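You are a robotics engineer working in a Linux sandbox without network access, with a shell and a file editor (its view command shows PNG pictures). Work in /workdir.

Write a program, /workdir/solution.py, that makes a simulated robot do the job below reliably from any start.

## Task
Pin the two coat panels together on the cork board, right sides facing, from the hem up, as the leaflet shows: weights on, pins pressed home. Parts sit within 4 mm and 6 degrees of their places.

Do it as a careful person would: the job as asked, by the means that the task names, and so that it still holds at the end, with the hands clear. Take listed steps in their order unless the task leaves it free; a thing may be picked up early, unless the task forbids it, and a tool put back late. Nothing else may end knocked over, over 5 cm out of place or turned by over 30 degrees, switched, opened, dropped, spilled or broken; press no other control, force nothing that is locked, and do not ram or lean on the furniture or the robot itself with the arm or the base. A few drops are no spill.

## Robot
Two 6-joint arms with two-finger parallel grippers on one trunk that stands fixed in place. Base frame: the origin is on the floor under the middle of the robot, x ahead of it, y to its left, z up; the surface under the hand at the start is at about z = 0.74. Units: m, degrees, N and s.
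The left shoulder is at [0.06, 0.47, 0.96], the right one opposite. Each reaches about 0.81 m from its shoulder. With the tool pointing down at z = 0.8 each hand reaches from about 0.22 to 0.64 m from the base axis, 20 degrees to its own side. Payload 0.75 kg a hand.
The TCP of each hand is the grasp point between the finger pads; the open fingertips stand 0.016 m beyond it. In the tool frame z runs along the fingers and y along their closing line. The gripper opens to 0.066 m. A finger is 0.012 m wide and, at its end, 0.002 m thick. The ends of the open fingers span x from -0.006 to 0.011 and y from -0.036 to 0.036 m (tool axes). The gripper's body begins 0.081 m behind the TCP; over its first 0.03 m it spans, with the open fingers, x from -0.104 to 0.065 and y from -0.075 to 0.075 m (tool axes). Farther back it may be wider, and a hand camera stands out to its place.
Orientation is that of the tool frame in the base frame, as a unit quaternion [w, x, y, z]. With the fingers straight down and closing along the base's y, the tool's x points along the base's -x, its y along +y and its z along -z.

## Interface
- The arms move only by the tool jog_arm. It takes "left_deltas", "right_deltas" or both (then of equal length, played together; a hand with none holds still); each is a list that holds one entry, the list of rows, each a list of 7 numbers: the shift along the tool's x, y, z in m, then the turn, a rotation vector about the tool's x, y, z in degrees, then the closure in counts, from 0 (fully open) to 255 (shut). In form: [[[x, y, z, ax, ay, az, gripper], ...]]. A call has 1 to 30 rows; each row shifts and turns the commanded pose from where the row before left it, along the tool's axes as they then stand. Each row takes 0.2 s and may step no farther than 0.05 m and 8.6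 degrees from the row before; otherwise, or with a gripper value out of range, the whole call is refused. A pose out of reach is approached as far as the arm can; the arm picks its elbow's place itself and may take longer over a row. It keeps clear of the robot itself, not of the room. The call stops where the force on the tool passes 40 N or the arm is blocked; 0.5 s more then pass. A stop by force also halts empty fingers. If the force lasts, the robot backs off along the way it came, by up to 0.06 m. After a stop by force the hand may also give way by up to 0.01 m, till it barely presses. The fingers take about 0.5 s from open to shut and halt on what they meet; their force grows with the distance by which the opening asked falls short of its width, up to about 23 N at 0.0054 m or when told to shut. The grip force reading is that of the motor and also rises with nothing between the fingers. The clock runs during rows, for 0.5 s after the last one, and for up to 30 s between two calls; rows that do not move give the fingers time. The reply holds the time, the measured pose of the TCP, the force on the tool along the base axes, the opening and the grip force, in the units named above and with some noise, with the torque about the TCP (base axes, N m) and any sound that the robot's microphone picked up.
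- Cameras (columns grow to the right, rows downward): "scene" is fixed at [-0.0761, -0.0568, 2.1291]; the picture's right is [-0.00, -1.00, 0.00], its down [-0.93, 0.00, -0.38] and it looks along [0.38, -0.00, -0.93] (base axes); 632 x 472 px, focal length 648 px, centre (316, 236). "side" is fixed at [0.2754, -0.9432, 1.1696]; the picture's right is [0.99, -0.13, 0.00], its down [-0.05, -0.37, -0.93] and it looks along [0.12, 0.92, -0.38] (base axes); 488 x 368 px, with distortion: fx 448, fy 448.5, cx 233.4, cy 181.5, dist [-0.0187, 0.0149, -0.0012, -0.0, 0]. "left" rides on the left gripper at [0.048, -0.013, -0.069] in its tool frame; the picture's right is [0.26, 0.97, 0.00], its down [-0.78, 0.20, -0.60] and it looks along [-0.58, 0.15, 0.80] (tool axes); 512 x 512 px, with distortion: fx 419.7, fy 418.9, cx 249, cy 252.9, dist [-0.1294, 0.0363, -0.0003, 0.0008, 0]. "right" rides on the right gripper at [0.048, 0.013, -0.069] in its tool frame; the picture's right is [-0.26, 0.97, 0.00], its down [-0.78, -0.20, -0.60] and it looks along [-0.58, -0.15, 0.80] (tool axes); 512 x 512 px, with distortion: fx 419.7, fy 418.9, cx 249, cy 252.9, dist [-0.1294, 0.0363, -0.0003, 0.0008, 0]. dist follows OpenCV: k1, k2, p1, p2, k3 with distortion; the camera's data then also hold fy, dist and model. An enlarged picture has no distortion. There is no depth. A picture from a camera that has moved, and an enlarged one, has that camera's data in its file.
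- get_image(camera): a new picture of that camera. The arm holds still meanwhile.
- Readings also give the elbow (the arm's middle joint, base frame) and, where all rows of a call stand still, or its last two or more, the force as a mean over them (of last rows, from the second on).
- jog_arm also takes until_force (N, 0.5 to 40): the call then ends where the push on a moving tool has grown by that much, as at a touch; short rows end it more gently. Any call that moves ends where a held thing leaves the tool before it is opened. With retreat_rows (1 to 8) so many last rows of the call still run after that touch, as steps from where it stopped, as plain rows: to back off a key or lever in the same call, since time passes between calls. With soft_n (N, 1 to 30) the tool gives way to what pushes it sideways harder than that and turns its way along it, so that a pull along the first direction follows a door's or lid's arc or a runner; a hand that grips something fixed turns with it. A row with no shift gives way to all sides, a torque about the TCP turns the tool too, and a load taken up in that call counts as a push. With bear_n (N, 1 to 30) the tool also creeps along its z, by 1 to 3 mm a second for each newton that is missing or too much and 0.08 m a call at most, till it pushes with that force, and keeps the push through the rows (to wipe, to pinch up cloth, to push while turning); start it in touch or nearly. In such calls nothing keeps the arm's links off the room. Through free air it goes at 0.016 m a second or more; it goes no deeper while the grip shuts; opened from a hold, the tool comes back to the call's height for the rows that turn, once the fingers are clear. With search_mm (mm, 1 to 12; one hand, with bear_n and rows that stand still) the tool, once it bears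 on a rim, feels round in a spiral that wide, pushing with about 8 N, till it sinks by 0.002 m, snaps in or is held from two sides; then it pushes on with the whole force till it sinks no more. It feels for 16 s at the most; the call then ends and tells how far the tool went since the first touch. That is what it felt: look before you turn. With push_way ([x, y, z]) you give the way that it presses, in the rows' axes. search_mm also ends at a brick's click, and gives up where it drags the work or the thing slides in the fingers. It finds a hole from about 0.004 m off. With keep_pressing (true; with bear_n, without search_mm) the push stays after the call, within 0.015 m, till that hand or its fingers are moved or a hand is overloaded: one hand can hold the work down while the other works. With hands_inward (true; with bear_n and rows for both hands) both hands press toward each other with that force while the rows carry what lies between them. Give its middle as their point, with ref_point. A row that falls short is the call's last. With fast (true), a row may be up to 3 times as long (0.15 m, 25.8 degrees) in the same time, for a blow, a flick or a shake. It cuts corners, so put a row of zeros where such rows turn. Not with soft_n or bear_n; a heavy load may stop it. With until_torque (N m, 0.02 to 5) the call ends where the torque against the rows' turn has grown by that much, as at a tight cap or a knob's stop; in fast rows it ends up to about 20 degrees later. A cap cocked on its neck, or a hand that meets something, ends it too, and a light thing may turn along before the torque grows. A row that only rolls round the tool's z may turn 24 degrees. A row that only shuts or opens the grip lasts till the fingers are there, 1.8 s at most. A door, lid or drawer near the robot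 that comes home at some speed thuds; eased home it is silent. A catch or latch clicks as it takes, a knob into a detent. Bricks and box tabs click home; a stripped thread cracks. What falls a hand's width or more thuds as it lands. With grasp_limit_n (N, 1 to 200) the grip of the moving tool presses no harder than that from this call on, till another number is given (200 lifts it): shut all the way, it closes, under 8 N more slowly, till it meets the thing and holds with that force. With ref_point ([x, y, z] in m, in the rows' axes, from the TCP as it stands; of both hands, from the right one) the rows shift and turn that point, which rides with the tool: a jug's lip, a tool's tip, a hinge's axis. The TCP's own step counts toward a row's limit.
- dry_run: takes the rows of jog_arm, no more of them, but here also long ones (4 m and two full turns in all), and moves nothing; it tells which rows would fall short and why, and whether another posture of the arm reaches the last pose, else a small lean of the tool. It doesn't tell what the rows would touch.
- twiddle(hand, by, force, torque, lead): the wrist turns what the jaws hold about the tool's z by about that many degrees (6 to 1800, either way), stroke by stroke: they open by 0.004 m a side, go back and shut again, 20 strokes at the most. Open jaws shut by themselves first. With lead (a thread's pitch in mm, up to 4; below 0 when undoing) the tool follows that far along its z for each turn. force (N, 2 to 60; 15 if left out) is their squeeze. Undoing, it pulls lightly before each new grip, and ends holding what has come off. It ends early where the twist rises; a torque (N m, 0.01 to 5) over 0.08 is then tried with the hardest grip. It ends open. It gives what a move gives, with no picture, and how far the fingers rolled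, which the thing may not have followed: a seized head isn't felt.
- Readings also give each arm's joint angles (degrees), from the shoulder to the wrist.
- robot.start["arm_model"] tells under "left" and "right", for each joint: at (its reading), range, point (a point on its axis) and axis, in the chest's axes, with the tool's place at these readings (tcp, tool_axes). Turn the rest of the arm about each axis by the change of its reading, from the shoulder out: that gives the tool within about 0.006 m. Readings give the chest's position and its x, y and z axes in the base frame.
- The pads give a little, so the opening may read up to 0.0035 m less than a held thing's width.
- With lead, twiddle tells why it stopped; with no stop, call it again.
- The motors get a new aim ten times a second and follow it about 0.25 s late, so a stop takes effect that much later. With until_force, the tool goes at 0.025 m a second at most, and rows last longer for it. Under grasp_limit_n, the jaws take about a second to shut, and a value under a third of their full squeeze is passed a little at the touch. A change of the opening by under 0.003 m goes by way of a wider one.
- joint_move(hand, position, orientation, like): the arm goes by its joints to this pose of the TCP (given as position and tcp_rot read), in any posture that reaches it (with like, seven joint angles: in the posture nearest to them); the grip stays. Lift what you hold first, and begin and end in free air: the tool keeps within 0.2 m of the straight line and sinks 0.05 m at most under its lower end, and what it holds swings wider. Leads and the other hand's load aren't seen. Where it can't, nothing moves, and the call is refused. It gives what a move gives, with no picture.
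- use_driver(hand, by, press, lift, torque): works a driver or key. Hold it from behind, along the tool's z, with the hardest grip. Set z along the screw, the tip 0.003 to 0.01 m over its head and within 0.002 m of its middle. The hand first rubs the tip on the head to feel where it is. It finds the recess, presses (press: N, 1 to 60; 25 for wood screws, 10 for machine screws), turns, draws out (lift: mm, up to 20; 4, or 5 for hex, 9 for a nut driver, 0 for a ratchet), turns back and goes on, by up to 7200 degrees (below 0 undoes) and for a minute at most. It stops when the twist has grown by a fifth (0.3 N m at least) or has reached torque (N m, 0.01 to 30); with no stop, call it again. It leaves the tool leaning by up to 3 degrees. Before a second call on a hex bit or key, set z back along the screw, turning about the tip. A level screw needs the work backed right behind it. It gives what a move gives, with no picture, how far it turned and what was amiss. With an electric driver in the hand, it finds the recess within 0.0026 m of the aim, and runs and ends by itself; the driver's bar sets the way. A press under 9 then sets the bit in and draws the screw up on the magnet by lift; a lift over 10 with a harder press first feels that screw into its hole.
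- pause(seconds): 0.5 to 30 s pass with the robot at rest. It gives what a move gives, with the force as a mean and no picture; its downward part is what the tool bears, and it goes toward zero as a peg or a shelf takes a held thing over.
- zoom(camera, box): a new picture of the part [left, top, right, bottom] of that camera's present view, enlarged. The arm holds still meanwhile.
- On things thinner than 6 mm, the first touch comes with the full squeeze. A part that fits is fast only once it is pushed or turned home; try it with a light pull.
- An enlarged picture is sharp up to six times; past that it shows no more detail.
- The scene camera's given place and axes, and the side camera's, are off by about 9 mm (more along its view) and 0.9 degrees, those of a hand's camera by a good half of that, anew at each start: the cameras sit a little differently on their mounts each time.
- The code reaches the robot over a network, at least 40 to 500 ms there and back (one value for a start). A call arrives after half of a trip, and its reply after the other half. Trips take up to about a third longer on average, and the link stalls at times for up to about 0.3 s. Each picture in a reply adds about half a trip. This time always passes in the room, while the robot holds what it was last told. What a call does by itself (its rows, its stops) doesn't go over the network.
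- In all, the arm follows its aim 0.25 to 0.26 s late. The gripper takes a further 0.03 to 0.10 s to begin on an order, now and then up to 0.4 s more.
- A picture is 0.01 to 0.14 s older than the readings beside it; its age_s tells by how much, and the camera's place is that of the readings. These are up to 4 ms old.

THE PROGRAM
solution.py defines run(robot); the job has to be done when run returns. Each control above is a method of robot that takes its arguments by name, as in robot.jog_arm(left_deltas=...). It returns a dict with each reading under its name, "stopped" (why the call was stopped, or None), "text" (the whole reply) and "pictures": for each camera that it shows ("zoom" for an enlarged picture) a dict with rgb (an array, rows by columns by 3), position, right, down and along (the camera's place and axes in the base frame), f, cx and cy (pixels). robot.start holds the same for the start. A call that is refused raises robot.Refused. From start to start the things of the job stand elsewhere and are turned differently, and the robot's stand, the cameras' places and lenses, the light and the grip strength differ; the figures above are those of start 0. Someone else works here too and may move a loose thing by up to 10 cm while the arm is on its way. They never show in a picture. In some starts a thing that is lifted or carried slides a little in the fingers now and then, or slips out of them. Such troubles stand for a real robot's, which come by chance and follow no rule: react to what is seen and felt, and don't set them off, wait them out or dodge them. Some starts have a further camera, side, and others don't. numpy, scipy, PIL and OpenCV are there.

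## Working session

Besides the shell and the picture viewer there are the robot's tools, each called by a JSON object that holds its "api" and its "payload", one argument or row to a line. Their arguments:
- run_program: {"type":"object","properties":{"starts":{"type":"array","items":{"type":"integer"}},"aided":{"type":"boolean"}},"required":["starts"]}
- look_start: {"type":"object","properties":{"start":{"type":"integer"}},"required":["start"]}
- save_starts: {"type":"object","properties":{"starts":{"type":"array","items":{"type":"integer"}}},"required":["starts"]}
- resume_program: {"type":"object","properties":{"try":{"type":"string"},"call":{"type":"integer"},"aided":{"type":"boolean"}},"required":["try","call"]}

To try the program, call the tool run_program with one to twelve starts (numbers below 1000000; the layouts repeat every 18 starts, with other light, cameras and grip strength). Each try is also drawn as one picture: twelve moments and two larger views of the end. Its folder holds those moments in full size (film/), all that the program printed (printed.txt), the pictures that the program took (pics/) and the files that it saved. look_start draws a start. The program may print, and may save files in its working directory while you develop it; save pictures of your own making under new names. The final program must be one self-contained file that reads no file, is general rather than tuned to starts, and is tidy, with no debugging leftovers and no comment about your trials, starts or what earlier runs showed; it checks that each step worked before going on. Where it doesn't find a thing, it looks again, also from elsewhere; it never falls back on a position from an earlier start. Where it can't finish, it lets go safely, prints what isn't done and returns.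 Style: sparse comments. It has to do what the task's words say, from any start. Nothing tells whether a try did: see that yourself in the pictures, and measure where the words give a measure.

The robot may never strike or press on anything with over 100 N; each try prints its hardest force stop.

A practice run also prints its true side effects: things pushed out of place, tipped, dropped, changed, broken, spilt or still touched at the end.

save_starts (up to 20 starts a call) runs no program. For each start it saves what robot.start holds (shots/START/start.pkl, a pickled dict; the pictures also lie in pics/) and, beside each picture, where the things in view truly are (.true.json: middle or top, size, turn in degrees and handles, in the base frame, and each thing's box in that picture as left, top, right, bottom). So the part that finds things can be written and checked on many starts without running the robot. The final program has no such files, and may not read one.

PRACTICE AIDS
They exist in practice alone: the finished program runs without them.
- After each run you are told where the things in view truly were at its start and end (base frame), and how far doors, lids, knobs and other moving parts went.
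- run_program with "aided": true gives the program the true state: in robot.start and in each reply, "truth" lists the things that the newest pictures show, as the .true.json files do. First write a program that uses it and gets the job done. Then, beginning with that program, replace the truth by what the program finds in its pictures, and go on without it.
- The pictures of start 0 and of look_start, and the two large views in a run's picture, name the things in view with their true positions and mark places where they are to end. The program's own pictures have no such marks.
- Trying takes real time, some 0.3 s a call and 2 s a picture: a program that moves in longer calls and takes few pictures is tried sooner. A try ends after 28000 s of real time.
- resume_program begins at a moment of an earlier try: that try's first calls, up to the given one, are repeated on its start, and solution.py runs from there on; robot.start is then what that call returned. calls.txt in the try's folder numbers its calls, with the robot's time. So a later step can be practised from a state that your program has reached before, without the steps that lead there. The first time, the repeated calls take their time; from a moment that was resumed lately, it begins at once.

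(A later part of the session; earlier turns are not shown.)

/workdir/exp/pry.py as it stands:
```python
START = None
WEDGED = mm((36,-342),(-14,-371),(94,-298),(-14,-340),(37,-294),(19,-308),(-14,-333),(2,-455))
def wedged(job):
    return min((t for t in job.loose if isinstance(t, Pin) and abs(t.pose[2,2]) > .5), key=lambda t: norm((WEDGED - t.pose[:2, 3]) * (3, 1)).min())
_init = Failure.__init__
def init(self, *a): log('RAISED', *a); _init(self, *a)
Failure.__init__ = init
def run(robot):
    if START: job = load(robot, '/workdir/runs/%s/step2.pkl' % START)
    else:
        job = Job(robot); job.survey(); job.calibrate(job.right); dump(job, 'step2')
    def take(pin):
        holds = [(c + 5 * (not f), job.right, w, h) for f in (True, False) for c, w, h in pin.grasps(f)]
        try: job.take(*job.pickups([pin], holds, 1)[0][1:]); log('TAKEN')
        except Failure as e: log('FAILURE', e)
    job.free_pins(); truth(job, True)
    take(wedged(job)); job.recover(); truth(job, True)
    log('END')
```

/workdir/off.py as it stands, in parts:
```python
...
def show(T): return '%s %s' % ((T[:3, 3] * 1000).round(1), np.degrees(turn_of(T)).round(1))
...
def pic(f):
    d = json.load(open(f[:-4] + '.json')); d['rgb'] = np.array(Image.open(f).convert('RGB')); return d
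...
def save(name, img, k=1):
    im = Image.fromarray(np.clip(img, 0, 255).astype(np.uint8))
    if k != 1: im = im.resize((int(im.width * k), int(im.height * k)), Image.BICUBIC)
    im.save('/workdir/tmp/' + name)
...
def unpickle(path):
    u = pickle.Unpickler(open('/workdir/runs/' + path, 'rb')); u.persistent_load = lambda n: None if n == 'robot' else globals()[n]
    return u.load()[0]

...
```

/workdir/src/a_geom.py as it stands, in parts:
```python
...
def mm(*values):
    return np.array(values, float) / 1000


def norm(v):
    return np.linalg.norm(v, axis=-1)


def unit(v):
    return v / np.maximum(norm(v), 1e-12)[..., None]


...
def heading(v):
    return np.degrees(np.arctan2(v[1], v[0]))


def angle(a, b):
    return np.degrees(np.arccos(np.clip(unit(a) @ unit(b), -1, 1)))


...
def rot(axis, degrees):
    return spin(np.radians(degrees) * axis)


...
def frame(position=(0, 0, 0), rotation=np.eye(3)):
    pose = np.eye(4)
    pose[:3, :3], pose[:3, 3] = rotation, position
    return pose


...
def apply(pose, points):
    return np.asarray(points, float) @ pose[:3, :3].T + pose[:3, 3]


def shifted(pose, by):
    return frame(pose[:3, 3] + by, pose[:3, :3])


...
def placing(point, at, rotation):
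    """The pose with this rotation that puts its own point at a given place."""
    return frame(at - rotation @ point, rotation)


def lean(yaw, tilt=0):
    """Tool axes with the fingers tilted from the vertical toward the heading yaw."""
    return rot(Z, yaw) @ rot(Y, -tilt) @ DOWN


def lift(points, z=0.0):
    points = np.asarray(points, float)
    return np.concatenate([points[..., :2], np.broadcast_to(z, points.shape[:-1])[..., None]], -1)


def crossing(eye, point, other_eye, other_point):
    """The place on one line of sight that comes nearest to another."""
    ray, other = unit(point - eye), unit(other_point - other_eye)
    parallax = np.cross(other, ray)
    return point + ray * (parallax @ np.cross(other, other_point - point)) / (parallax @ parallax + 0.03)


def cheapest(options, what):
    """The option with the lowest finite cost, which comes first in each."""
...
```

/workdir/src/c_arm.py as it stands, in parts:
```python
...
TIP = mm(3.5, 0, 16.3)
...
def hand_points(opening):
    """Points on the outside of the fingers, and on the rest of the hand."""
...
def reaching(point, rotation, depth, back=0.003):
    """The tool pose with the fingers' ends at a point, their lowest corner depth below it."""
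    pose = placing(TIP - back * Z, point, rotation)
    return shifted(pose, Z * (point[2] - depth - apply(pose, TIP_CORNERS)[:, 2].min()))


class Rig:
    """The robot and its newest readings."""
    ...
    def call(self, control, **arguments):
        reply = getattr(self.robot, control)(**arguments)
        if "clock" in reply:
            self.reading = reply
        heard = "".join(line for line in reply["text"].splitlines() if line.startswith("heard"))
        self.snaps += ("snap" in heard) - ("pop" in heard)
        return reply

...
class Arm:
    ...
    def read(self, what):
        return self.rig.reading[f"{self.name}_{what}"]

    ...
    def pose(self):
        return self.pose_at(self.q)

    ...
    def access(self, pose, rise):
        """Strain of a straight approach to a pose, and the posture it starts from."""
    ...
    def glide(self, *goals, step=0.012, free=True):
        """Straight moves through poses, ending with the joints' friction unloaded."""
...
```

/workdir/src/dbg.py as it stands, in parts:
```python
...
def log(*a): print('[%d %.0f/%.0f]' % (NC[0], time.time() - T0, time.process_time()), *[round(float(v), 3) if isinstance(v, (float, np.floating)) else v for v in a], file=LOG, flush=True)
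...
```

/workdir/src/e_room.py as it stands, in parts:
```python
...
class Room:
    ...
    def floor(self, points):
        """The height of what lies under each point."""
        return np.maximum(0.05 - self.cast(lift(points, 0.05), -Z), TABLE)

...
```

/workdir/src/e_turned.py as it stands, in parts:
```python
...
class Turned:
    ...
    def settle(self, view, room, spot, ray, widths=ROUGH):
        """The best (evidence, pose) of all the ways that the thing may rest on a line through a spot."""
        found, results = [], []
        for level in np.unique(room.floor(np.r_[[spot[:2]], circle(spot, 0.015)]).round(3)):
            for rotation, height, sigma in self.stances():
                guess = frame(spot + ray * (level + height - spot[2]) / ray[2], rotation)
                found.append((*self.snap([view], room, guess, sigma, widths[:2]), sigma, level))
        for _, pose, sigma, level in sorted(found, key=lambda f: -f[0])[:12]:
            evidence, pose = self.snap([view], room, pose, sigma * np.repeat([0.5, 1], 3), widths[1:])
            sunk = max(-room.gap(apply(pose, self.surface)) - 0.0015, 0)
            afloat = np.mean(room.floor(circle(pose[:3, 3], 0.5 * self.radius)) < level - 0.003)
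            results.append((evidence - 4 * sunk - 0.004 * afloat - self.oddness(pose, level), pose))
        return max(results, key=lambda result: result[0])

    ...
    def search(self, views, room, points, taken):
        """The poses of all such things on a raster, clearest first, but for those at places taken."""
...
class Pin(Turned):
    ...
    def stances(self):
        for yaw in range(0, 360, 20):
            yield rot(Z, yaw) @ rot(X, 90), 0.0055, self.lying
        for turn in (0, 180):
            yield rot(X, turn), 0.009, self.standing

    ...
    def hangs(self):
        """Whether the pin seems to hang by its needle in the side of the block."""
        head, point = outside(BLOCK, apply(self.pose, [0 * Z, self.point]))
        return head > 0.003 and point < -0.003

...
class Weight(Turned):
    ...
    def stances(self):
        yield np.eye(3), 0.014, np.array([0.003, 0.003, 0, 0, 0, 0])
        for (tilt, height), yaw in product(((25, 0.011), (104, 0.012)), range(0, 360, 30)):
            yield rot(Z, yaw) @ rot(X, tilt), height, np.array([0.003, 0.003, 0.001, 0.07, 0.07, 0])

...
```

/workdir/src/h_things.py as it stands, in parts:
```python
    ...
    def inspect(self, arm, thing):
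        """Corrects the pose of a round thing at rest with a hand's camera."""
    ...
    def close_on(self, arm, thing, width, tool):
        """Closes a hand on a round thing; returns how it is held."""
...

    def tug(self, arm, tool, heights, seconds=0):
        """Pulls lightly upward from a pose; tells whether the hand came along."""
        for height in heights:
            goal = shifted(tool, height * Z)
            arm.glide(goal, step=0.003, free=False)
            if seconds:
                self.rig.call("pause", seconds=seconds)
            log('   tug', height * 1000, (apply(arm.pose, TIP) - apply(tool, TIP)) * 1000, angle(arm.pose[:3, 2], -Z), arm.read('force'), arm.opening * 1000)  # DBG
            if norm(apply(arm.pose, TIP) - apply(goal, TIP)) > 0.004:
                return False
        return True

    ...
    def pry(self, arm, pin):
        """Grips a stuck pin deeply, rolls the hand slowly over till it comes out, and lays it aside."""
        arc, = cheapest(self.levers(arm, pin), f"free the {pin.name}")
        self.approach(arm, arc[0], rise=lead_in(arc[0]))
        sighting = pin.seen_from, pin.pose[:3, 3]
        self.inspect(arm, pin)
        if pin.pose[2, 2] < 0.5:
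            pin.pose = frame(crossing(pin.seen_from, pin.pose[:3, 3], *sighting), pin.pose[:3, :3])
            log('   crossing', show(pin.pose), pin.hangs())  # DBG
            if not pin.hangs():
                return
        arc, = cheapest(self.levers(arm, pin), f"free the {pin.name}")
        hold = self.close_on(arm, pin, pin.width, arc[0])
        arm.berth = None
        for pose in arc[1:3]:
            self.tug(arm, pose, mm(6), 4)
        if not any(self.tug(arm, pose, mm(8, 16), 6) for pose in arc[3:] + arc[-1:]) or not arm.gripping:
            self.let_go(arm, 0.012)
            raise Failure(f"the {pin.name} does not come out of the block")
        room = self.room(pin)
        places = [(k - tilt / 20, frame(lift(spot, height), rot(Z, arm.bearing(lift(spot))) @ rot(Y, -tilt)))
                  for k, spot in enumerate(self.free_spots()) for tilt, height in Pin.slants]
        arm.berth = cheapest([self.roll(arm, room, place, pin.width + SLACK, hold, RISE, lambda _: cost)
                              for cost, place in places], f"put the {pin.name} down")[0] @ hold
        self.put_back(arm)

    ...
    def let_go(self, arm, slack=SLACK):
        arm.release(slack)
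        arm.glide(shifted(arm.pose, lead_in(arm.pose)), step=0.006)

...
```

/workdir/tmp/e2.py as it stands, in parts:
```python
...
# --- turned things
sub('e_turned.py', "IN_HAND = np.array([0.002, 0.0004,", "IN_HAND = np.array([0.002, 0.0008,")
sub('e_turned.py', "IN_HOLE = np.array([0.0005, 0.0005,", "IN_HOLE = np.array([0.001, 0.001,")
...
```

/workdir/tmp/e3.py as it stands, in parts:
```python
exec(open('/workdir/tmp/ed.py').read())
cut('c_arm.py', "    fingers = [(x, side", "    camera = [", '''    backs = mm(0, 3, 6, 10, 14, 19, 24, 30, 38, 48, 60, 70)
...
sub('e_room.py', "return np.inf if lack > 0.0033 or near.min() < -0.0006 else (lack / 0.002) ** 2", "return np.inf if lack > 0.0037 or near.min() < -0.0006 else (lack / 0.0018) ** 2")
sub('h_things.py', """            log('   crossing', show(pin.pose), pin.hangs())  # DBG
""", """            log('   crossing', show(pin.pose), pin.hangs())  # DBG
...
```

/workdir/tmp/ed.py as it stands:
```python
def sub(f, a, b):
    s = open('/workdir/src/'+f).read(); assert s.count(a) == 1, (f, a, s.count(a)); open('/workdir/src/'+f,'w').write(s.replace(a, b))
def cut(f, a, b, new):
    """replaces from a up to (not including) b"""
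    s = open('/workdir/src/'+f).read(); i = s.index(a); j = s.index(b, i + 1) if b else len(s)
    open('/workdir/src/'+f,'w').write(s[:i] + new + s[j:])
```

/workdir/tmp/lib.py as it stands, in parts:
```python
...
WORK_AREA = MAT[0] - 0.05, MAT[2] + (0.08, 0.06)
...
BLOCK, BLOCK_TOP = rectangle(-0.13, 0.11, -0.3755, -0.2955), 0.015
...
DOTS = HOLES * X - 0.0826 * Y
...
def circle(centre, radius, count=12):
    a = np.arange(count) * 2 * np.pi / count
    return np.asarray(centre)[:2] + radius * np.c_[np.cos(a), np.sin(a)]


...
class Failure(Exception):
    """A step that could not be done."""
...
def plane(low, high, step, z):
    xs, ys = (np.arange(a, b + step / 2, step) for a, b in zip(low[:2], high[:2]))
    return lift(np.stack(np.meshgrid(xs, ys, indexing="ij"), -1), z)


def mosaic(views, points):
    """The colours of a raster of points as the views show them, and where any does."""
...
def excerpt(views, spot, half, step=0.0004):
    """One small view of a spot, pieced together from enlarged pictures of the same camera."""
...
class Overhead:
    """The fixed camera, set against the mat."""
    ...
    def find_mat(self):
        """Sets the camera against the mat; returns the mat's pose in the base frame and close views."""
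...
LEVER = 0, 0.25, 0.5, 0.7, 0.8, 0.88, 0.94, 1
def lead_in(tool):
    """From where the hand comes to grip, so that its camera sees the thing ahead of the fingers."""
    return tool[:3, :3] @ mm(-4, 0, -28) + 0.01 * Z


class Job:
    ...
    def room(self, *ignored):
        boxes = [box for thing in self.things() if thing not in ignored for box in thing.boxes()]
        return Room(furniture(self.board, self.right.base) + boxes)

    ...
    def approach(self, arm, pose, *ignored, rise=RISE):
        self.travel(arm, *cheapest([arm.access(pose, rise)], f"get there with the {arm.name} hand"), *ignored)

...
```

```bash
cd /workdir && for s in 10 28 46 64; do echo == $s; W=150 ./R 047_start$s 0 999 "fix|cheapest|seen|board|dump|lever|shown|starts|mat|wide|narrow|NOTE|TRUTH" | grep -v "r miss" | cut -c1-130| head -60; done
```

```text
== 10
13 loose b[85 323 14]^ b[-39 417 14]^ r[-122 -270 6] r[107 -282 5] r[-10 -313 24]^ w[26 -433 6] w[-81 -434 5] w[1 -454 0]^ w[40 -3
36 inspect white pin [-57.11 -284.92 5.5] now [2.55 3.22 15.] 1.062
36 crossing [-55.2 -286. 15.3] [0.2 127.2 127.2] True
42 tug 6.0 [-0.64 -0.37 2.75] 22.899 [1.5, -0.2, -0.6] 9.7
44 tug 6.0 [-0.56 -0.83 4.75] 30.932 [-1.2, -2.6, -2.6] 9.7
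46 tug 8.0 [-0.59 -0.89 6.59] 37.385 [1.3, -0.2, -1.7] 9.7
48 tug 16.0 [-1.04 -1.48 9.89] 37.616 [4.5, 1.5, -7.1] 9.7
50 tug 8.0 [-0.84 -1.15 10.03] 40.836 [-1.5, -1.4, 0.0] 9.7
52 tug 16.0 [-0.81 -1.48 11.93] 40.965 [3.1, 1.7, -4.9] 9.7
54 tug 8.0 [-0.73 -1.14 11.36] 43.418 [-2.7, -1.6, 2.8] 9.7
56 tug 16.0 [-0.7 -1.36 12.48] 43.471 [2.1, -0.1, -4.4] 9.7
57 STOPPED jog_arm stopped in row 6 (right hand): the held thing left the tool; the commanded 
77 loose b[85 323 14]^ b[-39 417 14]^ r[108 -281 6] r[-122 -270 5] r[-9 -313 24]^ w[27 -433 5] w[-80 -434 5] w[7 -455 0]^ w[-170 -
80 inspect white pin [-58.81 -285.52 5.5] now [4.13 -6.12 15.] 0.293
80 RAISED the white pin is not where it was
96 loose b[85 323 14]^ b[-39 417 14]^ r[-122 -270 6] r[108 -282 5] r[-9 -313 24]^ w[27 -433 6] w[-80 -434 6] w[40 -312 24]^ w[7 -4
99 inspect white pin [-58.81 -285.52 5.5] now [4.15 -6.54 15.] 1.029
99 RAISED the white pin is not where it was
115 loose b[85 323 14]^ b[-39 417 14]^ r[108 -282 5] r[-122 -270 6] r[-9 -313 24]^ w[27 -433 5] w[-80 -434 6] w[40 -312 24]^ w[7 -
119 inspect white pin [6.64 -455.26 0.07] now [1.17 -0.45 -0.07] 9.946
127 held [-0.2 0.8 -0.6] [-1.1 3.9 0.] 0.01
127 TAKEN
149 loose b[85 323 14]^ b[-39 417 14]^ r[-122 -270 5] r[108 -282 5] r[-9 -313 24]^ w[27 -433 5] w[-80 -434 6] w[7 -456 0]^ w[40 -3
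150 END
== 28
13 loose b[-39 417 14]^ b[85 323 14]^ r[-10 -312 24]^ r[107 -282 5] r[-122 -270 6] w[-170 -346 6] w[-80 -434 6] w[27 -433 6] w[41 
37 inspect white pin [2.28 -454.89 -0.01] now [-0.42 -1.33 0.01] 0.205
42 held [0.1 -0.6 0.2] [0.2 3.7 -0.] 0.01
42 TAKEN
62 loose b[-39 417 14]^ b[85 323 14]^ r[-10 -313 24]^ r[107 -282 5] r[-122 -270 6] w[-170 -346 6] w[-81 -434 6] w[27 -433 6] w[41 
63 END
== 46
12 loose b[-39 417 14]^ b[85 323 14]^ r[-10 -312 24]^ r[-122 -270 6] r[108 -282 5] w[-80 -434 5] w[-170 -346 6] w[27 -433 6] w[-54
35 inspect white pin [-54.03 -285.54 5.5] now [-0.07 3.83 15.] 1.259
35 crossing [-55.4 -286.2 14.9] [0.3 -127.1 -127.1] True
41 tug 6.0 [-1.59 -0.61 1.56] 23.194 [1.3, -0.4, -4.2] 9.9
43 tug 6.0 [-1.42 -0.56 3.18] 31.025 [-1.7, -1.4, -2.0] 9.9
45 tug 8.0 [-1.44 -0.6 4.76] 37.609 [-3.5, -1.0, -4.7] 9.9
47 tug 16.0 [-2.62 -1. 7.76] 37.807 [4.7, 2.4, -9.9] 9.9
49 tug 8.0 [-2.49 -1.02 7.57] 40.815 [-5.9, -1.1, 0.8] 9.9
51 tug 16.0 [-2.12 -1.35 9.88] 41.007 [0.4, 1.4, -2.9] 9.9
53 tug 8.0 [1.72 -0.91 9.14] 43.289 [1.5, 1.9, -0.1] 9.9
55 tug 16.0 [0.37 -0.59 15.82] 43.279 [0.7, -0.4, 0.2] 9.9
71 loose b[-39 417 14]^ b[85 323 14]^ r[-10 -312 24]^ r[108 -282 5] r[-122 -270 5] w[-80 -434 6] w[-170 -346 6] w[27 -433 5] w[-14
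75 inspect white pin [3.86 -454.23 -0.] now [-0.35 0.41 -0.] 2.647
81 held [0. -0.5 -0.6] [1.1 10.7 -0.1] 0.01
81 TAKEN
101 loose b[-39 417 14]^ b[85 323 14]^ r[108 -281 6] r[-10 -312 24]^ r[-122 -270 5] w[-80 -434 6] w[-170 -346 6] w[27 -433 6] w[-1
102 END
== 64
11 loose b[85 324 14]^ b[-41 409 15] r[-122 -270 6] r[-10 -312 24]^ r[108 -282 6] w[27 -433 6] w[-80 -434 5] w[-170 -346 5] w[2 -4
34 inspect white pin [-55.06 -283.04 5.5] now [0.18 0.79 15.] 1.501
34 crossing [-55.3 -286.6 14.7] [1.4 -126.6 -126.6] True
40 tug 6.0 [0.62 -0.75 2.71] 22.993 [4.7, 1.6, 0.3] 9.7
42 tug 6.0 [0.49 -1.03 4.3] 31.0 [4.2, -0.9, -4.7] 9.7
44 tug 8.0 [0.42 -0.39 6.1] 37.341 [1.8, 0.3, -1.5] 9.9
46 tug 16.0 [-0.43 -1.09 9.33] 37.733 [8.2, 4.6, -7.8] 9.7
48 tug 8.0 [-0.15 -1.21 9.3] 40.81 [1.0, 0.7, 0.1] 9.7
50 tug 16.0 [-0.7 -1.81 11.3] 40.922 [2.1, -0.3, -5.2] 9.7
52 tug 8.0 [-0.33 -1.46 10.55] 43.571 [-3.4, -1.5, 3.0] 9.7
54 tug 16.0 [-0.44 -1.9 11.94] 43.459 [2.1, 0.8, -5.2] 9.7
56 tug 8.0 [-0.18 -1.68 11.63] 45.176 [-3.1, -2.0, 0.9] 9.7
58 tug 8.0 [-0.31 -1.17 11.48] 47.114 [-2.1, -0.8, 1.5] 9.7
60 tug 16.0 [-0.47 -1.69 12.9] 47.276 [-0.3, -0.5, -3.7] 9.7
61 STOPPED jog_arm stopped in row 6 (right hand): the held thing left the tool; the commanded 
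76 loose b[86 316 15] r[-11 -312 24]^ r[-105 -245 6] r[107 -282 5] w[25 -433 5] w[-82 -434 6] w[-171 -345 6] w[9 -455 0]^ w[-56 -2
79 inspect white pin [-56.09 -281.86 5.5] now [-0.05 -3.05 15.] 3.271
79 crossing [-56.3 -286.9 17.9] [2.9 -125.9 -125.9] True
84 tug 6.0 [0.68 -3.04 3.29] 23.232 [3.4, -1.0, -2.6] 10.0
86 tug 6.0 [0.59 -4.11 6.] 31.437 [-2.6, -4.8, -1.5] 10.0
88 tug 8.0 [0.69 -4.03 7.32] 37.745 [0.3, -3.6, -2.7] 9.9
90 tug 8.0 [0.53 -3.48 8.2] 40.958 [-1.0, -4.5, -2.2] 9.9
92 tug 16.0 [0.59 -4.04 9.73] 41.008 [7.2, 0.7, -7.2] 9.9
94 tug 8.0 [0.43 -3.42 9.93] 43.463 [-2.8, -5.3, -1.2] 9.9
96 tug 16.0 [0.13 -3.44 11.52] 43.571 [6.7, 2.8, -5.8] 9.9
98 tug 8.0 [0.59 -2.97 11.44] 45.367 [-3.3, -4.8, 1.5] 9.9
100 tug 8.0 [0.43 -2.51 11.22] 47.456 [-2.7, -4.1, 0.1] 9.9
102 tug 8.0 [0.58 -1.92 10.07] 47.118 [0.1, -0.5, 0.1] 10.0
104 tug 16.0 [0.13 -2.06 12.1] 47.278 [4.2, -1.3, -5.7] 9.9
106 RAISED the white pin does not come out of the block
116 loose b[85 323 14]^ b[-41 409 15] r[-10 -312 24]^ r[-104 -246 5] r[108 -281 6] w[-80 -434 5] w[27 -433 5] w[-170 -346 6] w[11 
120 inspect white pin [40.26 -311.7 24.] now [0.76 -0.52 0.] 1.62
125 tug 5.5 [0.03 -0.11 6.08] 49.3 [1.1, 0.0, -1.0] 9.7
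126 tug 12.0 [-0.02 0.6 12.37] 49.332 [-0.8, 1.0, -1.8] 9.7
128 held [0.3 1. 0.8] [-1. 8.8 0.1] 0.01
128 TAKEN
146 loose b[85 324 14]^ b[-41 409 15] r[-10 -312 24]^ r[-104 -246 6] r[108 -281 5] w[-80 -434 5] w[27 -433 6] w[-170 -346 6] w[11 
147 END
```

```bash
cd /workdir && grep -h "loose" runs/047_start{10,28,46,64}/log.txt | tr -s ' ' | grep -oE "b\[[^]]*\]\^?|w\[ ?-5[0-9] -2[0-9]+ +[0-9]+\]\^?|^\[[0-9]+" | xargs; grep -B1 -A1 -E "shown white pin.*\[ *-5[0-9.]+ +-2[789]" runs/047_start28/log.txt | cut -c1-170; grep -E "shown" runs/047_start10/log.txt | grep -E "^\[(80|99) " | cut -c1-170;  ./K 047_start10 30 100 3 0.7 take
```

```text
[13 b[ 85 323 14]^ b[-39 417 14]^ w[ -57 -285 6] [77 b[ 85 323 14]^ b[-39 417 14]^ w[ -59 -286 5] [96 b[ 85 323 14]^ b[-39 417 14]^ w[ -59 -286 5] [115 b[ 85 323 14]^ b[-39 417 14]^ w[ -59 -286 5] [149 b[ 85 323 14]^ b[-39 417 14]^ w[ -59 -286 5] [13 b[-39 417 14]^ b[ 85 323 14]^ w[ -57 -283 21] [62 b[-39 417 14]^ b[ 85 323 14]^ w[ -57 -283 21] [12 b[-39 417 14]^ b[ 85 323 14]^ w[ -54 -286 5] [71 b[-39 417 14]^ b[ 85 323 14]^ [101 b[-39 417 14]^ b[ 85 323 14]^ [11 b[ 85 324 14]^ b[-41 409 15] w[ -55 -283 5] [76 b[ 86 316 15] w[ -56 -282 5] [116 b[ 85 323 14]^ b[-41 409 15] w[ -58 -282 6] [146 b[ 85 324 14]^ b[-41 409 15] w[ -58 -288 24]^
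[13 92/28]    seen 33.692
[13 93/28]    shown white pin 0.598 1.0 147 [ -56.9 -283.3   20.5] [90.  -0.2 -0.2] [-0. -1.  0.]
[13 93/28]    seen 30.872
--
[62 204/62]    seen 33.098
[62 204/62]    shown white pin 0.601 1.0 147 [ -56.8 -283.3   20.5] [90.  -0.4 -0.4] [-0.01 -1.    0.  ]
[62 204/62]    seen 31.193
[80 325/66]    shown white pin 0.378 0.897 98 [ -54.7 -291.6   20.5] [   7.  -123.9 -123.9] [-0.11  0.99  0.  ]
[99 370/90]    shown white pin 0.374 0.919 98 [ -54.7 -292.1   20.5] [   7.8 -123.5 -123.5] [-0.13  0.99  0.  ]
```

View /workdir/tmp/m.png

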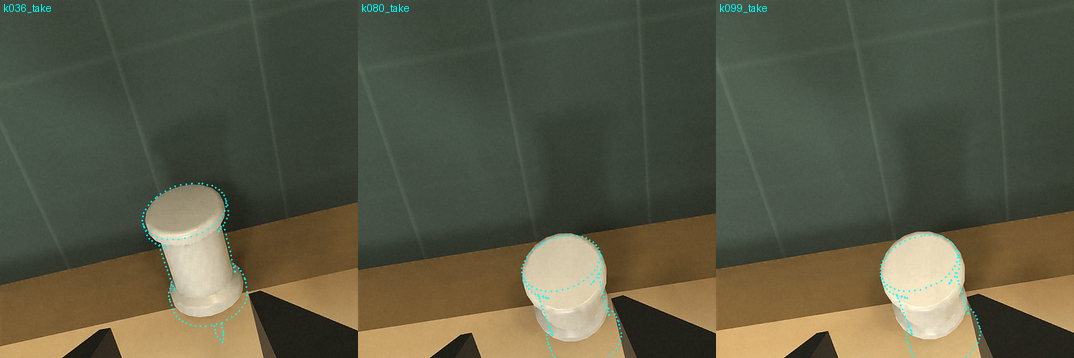

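```bash
cd /workdir && cat >> off.py <<'EOF'

class FakeRobot:
    Refused = KeyError
    def __init__(s, run):
        s.files = [f for f in sorted(glob.glob('/workdir/runs/' + run + '/pics/*.png')) if '/000_' not in f]
        s.start = {'pictures': {'scene': pic('/workdir/runs/' + run + '/pics/000_scene.png')}}
    def get_image(s, camera): return dict(text='', pictures={camera: pic(s.files.pop(0))})
    def zoom(s, camera, box): return dict(text='', pictures={'zoom': pic(s.files.pop(0))})
def first_views(run):
    o = Overhead(Rig(FakeRobot(run))); return o.find_mat()[1]
EOF
cat > tmp/e4.py <<'EOF'
exec(open('/workdir/tmp/ed.py').read())
sub('e_turned.py', """        for level in np.unique(room.floor(np.r_[[spot[:2]], circle(spot, 0.015)]).round(3)):
""", """        levels = np.unique(room.floor(np.r_[[spot[:2]], circle(spot, 0.015)]).round(3))
        for level in np.unique([*levels, levels[[0, -1]].mean()]):
""")
EOF
python3 tmp/e4.py; cat > tmp/t2.py <<'EOF'
exec(open('/workdir/off.py').read())
L=log; log=lambda *a: None
for s in (10,28,46,64):
    run='047_start%d'%s; job=unpickle(run+'/step2.pkl'); views=first_views(run); room=job.room(*job.loose); eye=views[0].pose[:3,3]
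    spot=mm(-55,-286,8); p=Pin('white'); v=excerpt(views,spot,0.024)
    e,p.pose=p.settle(v,room,spot,spot-eye); L(s,e*1000,show(p.pose),p.hangs())
    for spot in mm((-39,417,14),(85,323,14)):
        w=Weight('brass'); v=excerpt(views,spot,0.034); st=list(w.stances()); out=[]
        for part in (st[:1],st[1:13],st[13:]):
            w.stances=lambda: part; out.append(w.settle(v,room,spot,spot-eye)[0]*1000)
        L('   w',np.array(out))
        if s==64: save('w%d.png'%(spot[0]>0),v.rgb,2)
for run,spots in (('045_start48',mm((39,457,11),(-71,450,10))),('045_start47',mm((55,454,10),(-110,351,14)))):
    job=unpickle(run+'/step2.pkl'); views=first_views(run); room=job.room(*job.loose); eye=views[0].pose[:3,3]
    for spot in spots:
        w=Weight('brass'); v=excerpt(views,spot,0.034); st=list(w.stances()); out=[]
        for part in (st[:1],st[1:13],st[13:]):
            w.stances=lambda: part; out.append(w.settle(v,room,spot,spot-eye)[0]*1000)
        L(run,'   w',np.array(out))
EOF
python3 tmp/t2.py
```

```text
10 34.833 [ -57.1 -285.     5.5] [   0.7 -127.  -127. ] True
   w [71.5  15.52 35.65]
   w [85.42 49.61 35.42]
28 35.758 [ -55.3 -286.9   13. ] [  1.5 126.6 126.6] True
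   w [92.69 74.67 -1.41]
   w [ 85.43  64.4  -13.95]
46 39.327 [ -54.  -285.5    5.5] [  0.8 126.9 126.9] True
   w [87.08 51.75 30.05]
   w [80.64 35.5  36.44]
64 32.921 [ -55.  -283.     5.5] [   0.2 -127.2 -127.2] True
   w [66.4  28.52 -6.19]
   w [77.64 43.56  3.21]
045_start48    w [  0.24  48.78 -12.15]
045_start48    w [-2.51 61.68 48.86]
045_start47    w [-0.17 64.99 45.01]
045_start47    w [ 57.48  35.58 -12.83]
```

```bash
cd /workdir && cat > tmp/t3.py <<'EOF'
exec(open('/workdir/off.py').read())
L=log; log=lambda *a: None
for run in sys.argv[1:]:
    job=unpickle(run+'/step2.pkl'); views=first_views(run); room=job.room(*job.loose); eye=views[0].pose[:3,3]
    w=Weight('brass'); pts=plane(*WORK_AREA,0.001,0.008)
    L(run,[tuple((p[:2]*1000).round()) for p in w.spots(mosaic(views,pts)[0],pts) if p[1]>.28], [show(p) for p in w.search(views,room,pts,apply(job.board,DOTS))])
EOF
python3 tmp/t3.py 047_start64 047_start10 | sed 's/np.float64//g'
cat > tmp/e5.py <<'EOF'
exec(open('/workdir/tmp/ed.py').read())
sub('e_turned.py', """        yield np.eye(3), 0.014, np.array([0.003, 0.003, 0, 0, 0, 0])
""", """        for doubt in mm(3, 4.5, 6, 7.5):
            yield np.eye(3), 0.014, np.array([doubt, doubt, 0, 0, 0, 0])
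""")
EOF
python3 tmp/e5.py; python3 tmp/t3.py 047_start64 047_start10 045_start48 045_start47| sed 's/np.float64//g'
```

```text
047_start64 [((85.0), (321.0)), ((-40.0), (411.0))] ['[ 85.3 323.6  14. ] [ 0.  0. -0.]', '[-40.8 408.8  15.4] [  27.7 -142.1  -93.8]']
047_start10 [((87.0), (321.0)), ((-38.0), (414.0))] ['[ 85.  323.4  14. ] [0. 0. 0.]', '[-38.9 417.1  14. ] [ 0.  0. -0.]']
047_start64 [((85.0), (321.0)), ((-40.0), (411.0))] ['[ 85.2 323.7  14. ] [ 0. -0.  0.]', '[-38.7 417.5  14. ] [-0.  0.  0.]']
047_start10 [((87.0), (321.0)), ((-38.0), (414.0))] ['[ 85.  323.4  14. ] [-0.  0. -0.]', '[-38.8 417.1  14. ] [-0.  0. -0.]']
045_start48 [((-70.0), (445.0)), ((39.0), (453.0))] ['[ 39.3 457.1   9.9] [ -6.3  25.2 150.7]', '[-70.7 449.9  11.6] [   0.1  -45.1 -174.2]']
045_start47 [((56.0), (450.0)), ((-107.0), (348.0))] ['[ 55.3 454.   10.4] [ -6.9  28.9 150.1]', '[-109.8  351.2   14. ] [-0.  0. -0.]']
```

```bash
cd /workdir && cat > tmp/e6.py <<'EOF'
exec(open('/workdir/tmp/ed.py').read())
cut('h_things.py', "    def tug(", "        room = self.room(pin)\n        places", '''    def tug(self, arm, tool, lengths, way=Z, seconds=0):
        """Pulls lightly from a pose; tells whether the hand came along."""
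        for length in lengths:
            goal = shifted(tool, length * way)
            arm.glide(goal, step=0.003, free=False)
            if seconds:
                self.rig.call("pause", seconds=seconds)
            log('   tug', length * 1000, (apply(arm.pose, TIP) - apply(tool, TIP)) * 1000, angle(arm.pose[:3, 2], -Z), arm.read('force'), arm.opening * 1000)  # DBG
            if not arm.gripping:
                raise Failure("the pin slipped")
            if norm(apply(arm.pose, TIP) - apply(goal, TIP)) > 0.004:
                return False
        return True

    def levers(self, arm, pin):
        """Ways to lever a stuck pin out across the block: (cost, arc of tool poses, way to pull)."""
        room, (foot, point) = self.room(pin), apply(pin.pose, [pin.foot, pin.point])
        if pin.pose[2, 2] < 0.5:
            out, depth = unit(lift(pin.pose[:3, 2])), min(0.006, pin.pose[2, 3] - 0.003)
            ways = [(abs(tilt - 15) / 15, reaching(pin.pose[:3, 3] + 0.001 * out, lean(heading(-out), tilt), depth),
                     point, -55 * out, unit(out + Z)) for tilt in (-5, 5, 15, 25)]
        else:
            ways = [(side * (foot[1] - BLOCK[:, 1].mean()) / 0.015 + (tilt / 25) ** 2, reaching(foot, lean(0, tilt), 0),
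                     foot + 0.007 * side * Y, 63 * side * Y, Z) for side in (-1, 1) for tilt in (0, 10, 20, 30)]
        for cost, tool, pivot, toward, way in ways:
            arc = [placing(pivot, pivot, rot(np.cross(Z, toward), part)) @ tool for part in LEVER]
            gap = min(room.gap(apply(pose, hand_points(pin.width)[1])) for pose in (arc[0], arc[-3]))
            cost += max(arm.access(pose, 0.01 * Z)[0] for pose in arc) + (max(0.003 - gap, 0) / 0.005) ** 2
            log('   lever', toward, angle(tool[:3, 2], -Z), cost, gap * 1000)  # DBG
            yield cost, arc, way

    def pry(self, arm, pin):
        """Grips a stuck pin deeply, rolls the hand slowly over till it comes out, and lays it aside."""
        arc, _ = cheapest(self.levers(arm, pin), f"free the {pin.name}")
        self.approach(arm, arc[0], rise=lead_in(arc[0]))
        sighting = pin.seen_from, pin.pose[:3, 3]
        self.inspect(arm, pin)
        if pin.pose[2, 2] < 0.5:
            pin.pose = frame(crossing(pin.seen_from, pin.pose[:3, 3], *sighting), pin.pose[:3, :3])
            log('   crossing', show(pin.pose), pin.hangs())  # DBG
            if not pin.hangs():
                return
        arc, way = cheapest(self.levers(arm, pin), f"free the {pin.name}")
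        hold = self.close_on(arm, pin, pin.width, arc[0])
        arm.berth = None
        for pose in arc[1:3]:
            self.tug(arm, pose, mm(6), way, 4)
        if not any(self.tug(arm, pose, mm(8, 16), way, 6) for pose in arc[3:] + arc[-1:]):
            self.let_go(arm, 0.012)
            raise Failure(f"the {pin.name} does not come out of the block")
''')
EOF
python3 tmp/e6.py; sed -i 's/    take(wedged(job)); job.recover(); truth(job, True)/    if TAKE: take(wedged(job)); job.recover(); truth(job, True)/; s/^START = None/START = None; TAKE = False/' exp/pry.py; ./build.sh exp/pry.py
```

```text
(no output)
```

{"api": "run_program", "payload": {
  "starts": [10,28,46,64],
  "aided": true
}}

```text
start 10: the program ran to its end; ended at 332 s after 114 calls; force stops 0; side effects: none; picture: runs/048_start10/film.png
truly, at the start (base frame, m): trial side panel middle [0.493, 0.176, 0.764], turned -90.0 degrees; trial front panel middle [0.493, -0.229, 0.764], turned 90.0 degrees; brass cloth weight middle [0.451, 0.377, 0.765], turned 78.0 degrees; brass cloth weight middle [0.575, 0.283, 0.765], turned -176.0 degrees; push pin middle [0.373, -0.312, 0.754], turned -102.0 degrees; push pin middle [0.316, -0.383, 0.754], turned -131.0 degrees; push pin middle [0.434, -0.332, 0.763], turned 180.0 degrees; push pin middle [0.405, -0.472, 0.754], turned 60.0 degrees; push pin middle [0.48, -0.353, 0.768], turned -90.0 degrees; push pin middle [0.492, -0.495, 0.754], turned -1.0 degrees; push pin middle [0.53, -0.353, 0.768], turned -90.0 degrees; push pin middle [0.521, -0.471, 0.755], turned -69.0 degrees; push pin middle [0.602, -0.324, 0.754], turned -108.0 degrees; pinning board middle [0.49, -0.04, 0.761], turned -90.0 degrees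; seam kit board middle [0.49, -0.04, 0.752], turned -90.0 degrees
truly, at the end (base frame, m): trial side panel middle [0.492, 0.176, 0.764], turned -90.0 degrees; trial front panel middle [0.491, -0.229, 0.764], turned 90.0 degrees; brass cloth weight middle [0.451, 0.377, 0.765], turned 78.0 degrees; brass cloth weight middle [0.575, 0.283, 0.765], turned -176.0 degrees; push pin middle [0.371, -0.311, 0.755], turned -102.0 degrees; push pin middle [0.314, -0.382, 0.755], turned -131.0 degrees; push pin middle [0.354, -0.172, 0.755], turned -51.0 degrees; push pin middle [0.402, -0.471, 0.755], turned 59.0 degrees; push pin middle [0.478, -0.352, 0.768], turned -90.0 degrees; push pin middle [0.492, -0.495, 0.754], turned -1.0 degrees; push pin middle [0.528, -0.352, 0.768], turned -90.0 degrees; push pin middle [0.519, -0.471, 0.755], turned -69.0 degrees; push pin middle [0.601, -0.324, 0.755], turned -108.0 degrees

start 28: the program ran to its end; ended at 201 s after 73 calls; force stops 0; side effects: none; picture: runs/048_start28/film.png
truly, at the start (base frame, m): trial side panel middle [0.493, 0.176, 0.764], turned -90.0 degrees; trial front panel middle [0.493, -0.229, 0.764], turned 90.0 degrees; brass cloth weight middle [0.451, 0.377, 0.765], turned 78.0 degrees; brass cloth weight middle [0.575, 0.283, 0.765], turned -176.0 degrees; push pin middle [0.373, -0.312, 0.754], turned -102.0 degrees; push pin middle [0.316, -0.383, 0.754], turned -131.0 degrees; push pin middle [0.434, -0.332, 0.763], turned -180.0 degrees; push pin middle [0.405, -0.472, 0.754], turned 60.0 degrees; push pin middle [0.48, -0.353, 0.768], turned -90.0 degrees; push pin middle [0.492, -0.494, 0.754], turned -1.0 degrees; push pin middle [0.53, -0.353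, 0.768], turned -90.0 degrees; push pin middle [0.521, -0.471, 0.755], turned -69.0 degrees; push pin middle [0.602, -0.324, 0.754], turned -108.0 degrees; pinning board middle [0.49, -0.04, 0.761], turned -90.0 degrees; seam kit board middle [0.49, -0.04, 0.752], turned -90.0 degrees
truly, at the end (base frame, m): trial side panel middle [0.492, 0.177, 0.764], turned -90.0 degrees; trial front panel middle [0.491, -0.228, 0.764], turned 90.0 degrees; brass cloth weight middle [0.451, 0.378, 0.765], turned 78.0 degrees; brass cloth weight middle [0.575, 0.283, 0.765], turned -176.0 degrees; push pin middle [0.371, -0.311, 0.755], turned -102.0 degrees; push pin middle [0.314, -0.382, 0.755], turned -131.0 degrees; push pin middle [0.432, -0.333, 0.775], turned 168.0 degrees; push pin middle [0.402, -0.471, 0.755], turned 59.0 degrees; push pin middle [0.478, -0.352, 0.768], turned -90.0 degrees; push pin middle [0.492, -0.494, 0.754], turned -1.0 degrees; push pin middle [0.528, -0.352, 0.768], turned -90.0 degrees; push pin middle [0.519, -0.471, 0.755], turned -69.0 degrees; push pin middle [0.6, -0.323, 0.755], turned -108.0 degrees

start 46: the program ran to its end; ended at 229 s after 69 calls; force stops 0; side effects: none; picture: runs/048_start46/film.png
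truly, at the start (base frame, m): trial side panel middle [0.493, 0.176, 0.764], turned -90.0 degrees; trial front panel middle [0.493, -0.229, 0.764], turned 90.0 degrees; brass cloth weight middle [0.451, 0.377, 0.765], turned 78.0 degrees; brass cloth weight middle [0.575, 0.283, 0.765], turned -176.0 degrees; push pin middle [0.373, -0.312, 0.754], turned -102.0 degrees; push pin middle [0.316, -0.383, 0.754], turned -131.0 degrees; push pin middle [0.434, -0.332, 0.763], turned 180.0 degrees; push pin middle [0.405, -0.472, 0.754], turned 60.0 degrees; push pin middle [0.48, -0.353, 0.768], turned -90.0 degrees; push pin middle [0.492, -0.495, 0.754], turned -1.0 degrees; push pin middle [0.53, -0.353, 0.768], turned -90.0 degrees; push pin middle [0.521, -0.471, 0.755], turned -69.0 degrees; push pin middle [0.602, -0.324, 0.754], turned -108.0 degrees; pinning board middle [0.49, -0.04, 0.761], turned -90.0 degrees; seam kit board middle [0.49, -0.04, 0.752], turned -90.0 degrees
truly, at the end (base frame, m): trial side panel middle [0.492, 0.176, 0.764], turned -90.0 degrees; trial front panel middle [0.491, -0.229, 0.764], turned 90.0 degrees; brass cloth weight middle [0.451, 0.377, 0.765], turned 78.0 degrees; brass cloth weight middle [0.575, 0.283, 0.765], turned -176.0 degrees; push pin middle [0.371, -0.311, 0.755], turned -102.0 degrees; push pin middle [0.314, -0.382, 0.755], turned -131.0 degrees; push pin middle [0.432, -0.334, 0.773], turned 165.0 degrees; push pin middle [0.402, -0.471, 0.755], turned 59.0 degrees; push pin middle [0.478, -0.352, 0.768], turned -90.0 degrees; push pin middle [0.492, -0.495, 0.754], turned -1.0 degrees; push pin middle [0.528, -0.352, 0.768], turned -90.0 degrees; push pin middle [0.519, -0.471, 0.755], turned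 -69.0 degrees; push pin middle [0.6, -0.324, 0.755], turned -108.0 degrees

start 64: the program ran to its end; ended at 188 s after 67 calls; force stops 0; side effects: none; picture: runs/048_start64/film.png
truly, at the start (base frame, m): trial side panel middle [0.493, 0.176, 0.764], turned -90.0 degrees; trial front panel middle [0.493, -0.229, 0.764], turned 90.0 degrees; brass cloth weight middle [0.451, 0.377, 0.765], turned 78.0 degrees; brass cloth weight middle [0.575, 0.283, 0.765], turned -176.0 degrees; push pin middle [0.373, -0.312, 0.754], turned -102.0 degrees; push pin middle [0.316, -0.383, 0.754], turned -131.0 degrees; push pin middle [0.434, -0.332, 0.763], turned 180.0 degrees; push pin middle [0.405, -0.472, 0.754], turned 60.0 degrees; push pin middle [0.48, -0.353, 0.768], turned -90.0 degrees; push pin middle [0.492, -0.495, 0.754], turned -1.0 degrees; push pin middle [0.53, -0.353, 0.768], turned -90.0 degrees; push pin middle [0.521, -0.471, 0.755], turned -69.0 degrees; push pin middle [0.602, -0.324, 0.754], turned -108.0 degrees; pinning board middle [0.49, -0.04, 0.761], turned -90.0 degrees; seam kit board middle [0.49, -0.04, 0.752], turned -90.0 degrees
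truly, at the end (base frame, m): trial side panel middle [0.492, 0.177, 0.764], turned -90.0 degrees; trial front panel middle [0.49, -0.228, 0.764], turned 90.0 degrees; brass cloth weight middle [0.451, 0.378, 0.765], turned 78.0 degrees; brass cloth weight middle [0.574, 0.283, 0.765], turned -176.0 degrees; push pin middle [0.37, -0.31, 0.755], turned -102.0 degrees; push pin middle [0.312, -0.381, 0.755], turned -131.0 degrees; push pin middle [0.431, -0.334, 0.772], turned 162.0 degrees; push pin middle [0.4, -0.471, 0.755], turned 59.0 degrees; push pin middle [0.476, -0.352, 0.768], turned -90.0 degrees; push pin middle [0.492, -0.495, 0.754], turned -1.0 degrees; push pin middle [0.526, -0.352, 0.768], turned -90.0 degrees; push pin middle [0.517, -0.471, 0.755], turned -69.0 degrees; push pin middle [0.599, -0.323, 0.755], turned -108.0 degrees
```

```bash
cd /workdir && for s in 10 28 46 64; do echo == $s; W=150 ./R 048_start$s 0 999 "fix|cheapest|seen|board|dump|lever|shown|starts|mat|wide|narrow|NOTE|TRUTH|loose" | grep -v "r miss" | cut -c1-130| head -60; done
```

```text
== 10
36 inspect white pin [-57.11 -284.92 5.5] now [1.69 -1.74 7.5] 1.029
36 crossing [-55.3 -286.1 13.7] [0.2 127.2 127.2] True
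42 tug 6.0 [-0.66 1.71 -1.57] 1.64 [5.2, -0.3, -7.4] 9.7
44 tug 6.0 [-0.78 1.08 -1.59] 12.075 [2.8, -1.4, -6.6] 9.7
46 tug 8.0 [-1.58 2.23 0.56] 22.976 [1.1, -2.8, -4.6] 9.7
48 tug 8.0 [-1.51 2.75 1.48] 28.565 [1.5, -2.5, -5.9] 9.7
50 tug 8.0 [-1.48 2.93 1.7] 33.032 [1.3, -2.1, -5.7] 9.7
52 tug 8.0 [-1.77 3.07 2.14] 36.442 [3.3, -3.0, -4.3] 9.7
54 tug 8.0 [-1.45 3.36 2.54] 39.802 [-1.1, -3.1, -2.4] 9.7
56 tug 8.0 [-1.43 3.64 3.02] 39.75 [-3.2, -2.5, -3.3] 9.7
58 tug 16.0 [-1.45 4.56 3.64] 39.424 [3.3, -4.1, -8.8] 9.7
60 RAISED the white pin does not come out of the block
77 inspect white pin [-60.25 -286.8 5.5] now [4.16 -11.86 18.4] 88.839
83 tug 6.0 [-0.6 -1.55 2.2] 15.48 [2.6, 0.3, -6.4] 9.7
85 tug 6.0 [-0.64 -0.79 2.61] 31.313 [1.6, 0.2, -4.9] 9.7
87 tug 8.0 [-0.06 -0.07 7.73] 44.148 [0.9, -1.0, -1.4] 9.7
89 tug 16.0 [-1.15 0.65 16.55] 44.132 [-0.2, -0.4, -1.5] 9.7
91 REFUSED joint_move it found no way there; nothing moved
113 END
== 28
36 inspect white pin [-55.31 -286.76 13.] now [-0.14 0.47 0.] 0.331
36 crossing [-55.5 -286.5 12.7] [0.2 127.2 127.2] True
42 tug 6.0 [0.25 1.17 -2.07] 1.643 [8.5, -0.6, -7.0] 9.6
44 tug 6.0 [0.09 1.02 -2.97] 12.128 [6.4, 0.7, -8.6] 9.6
46 tug 8.0 [-1.62 2.41 -0.99] 23.169 [4.6, -0.6, -6.5] 9.6
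48 tug 8.0 [-1.64 2.81 -0.06] 28.577 [1.2, -1.2, -4.8] 9.6
50 tug 8.0 [-1.58 3.46 0.3] 32.979 [-0.4, -2.0, -4.5] 9.6
52 tug 8.0 [-1.42 2.92 2.22] 36.397 [-3.8, -4.0, -1.2] 9.6
54 tug 8.0 [-1.27 3.09 2.44] 39.732 [-2.0, -2.8, -2.9] 9.6
56 tug 8.0 [-1.12 3.2 2.76] 39.819 [-2.9, -3.9, 1.3] 9.6
58 tug 16.0 [-1.13 5.52 3.44] 39.69 [0.3, -6.2, -0.8] 9.6
60 RAISED the white pin does not come out of the block
73 END
== 46
35 inspect white pin [-54.03 -285.54 5.5] now [-1.48 -0.94 7.5] 1.116
35 crossing [-55.5 -286.3 13.3] [0.2 -127.2 -127.2] True
40 tug 6.0 [-1.38 0.82 -2.11] 1.586 [2.5, -0.6, -7.8] 9.9
42 tug 6.0 [-1.4 1.34 -2.13] 12.303 [5.8, -0.6, -7.4] 9.9
44 tug 8.0 [-3.2 3.28 0.83] 23.226 [2.1, -0.9, -6.2] 9.9
46 tug 8.0 [-2.98 3.7 1.44] 28.609 [-3.3, -2.7, -4.5] 9.9
48 tug 8.0 [-3.18 3.96 1.73] 33.089 [2.6, -1.3, -4.6] 9.5
50 tug 8.0 [-3.27 3.98 1.94] 36.32 [0.2, -2.6, -2.7] 9.5
52 tug 8.0 [-3.04 4.34 2.19] 39.634 [0.1, -2.1, -3.1] 9.5
54 tug 8.0 [-2.99 4.63 2.52] 39.622 [-2.7, -1.2, -2.5] 9.9
56 RAISED the white pin does not come out of the block
69 END
== 64
34 inspect white pin [-55.06 -283.04 5.5] now [-0.67 -3.7 7.5] 0.243
34 crossing [-55.7 -286.4 13.5] [0. -127.3 -127.3] True
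40 tug 6.0 [0.98 0.45 -1.23] 1.603 [5.9, 0.1, -7.0] 9.7
42 tug 6.0 [0.58 0.73 -1.97] 12.244 [4.7, -2.2, -7.1] 9.7
44 tug 8.0 [-2.42 2.35 -0.2] 22.984 [-3.5, -4.1, -4.4] 9.7
46 tug 8.0 [-2.44 2.66 0.33] 28.658 [-0.8, -2.4, -4.0] 9.7
48 tug 8.0 [-2.29 3.24 0.54] 33.13 [-3.3, -3.0, -0.4] 9.7
50 tug 8.0 [-2.39 3.62 0.89] 36.401 [-0.5, -0.7, -4.2] 9.7
52 tug 8.0 [-2.21 3.98 0.82] 39.588 [-2.5, -2.7, -3.4] 9.7
54 tug 8.0 [-2.2 4.1 1.54] 39.73 [-1.9, -1.7, -3.3] 9.7
56 RAISED the white pin does not come out of the block
67 END
```

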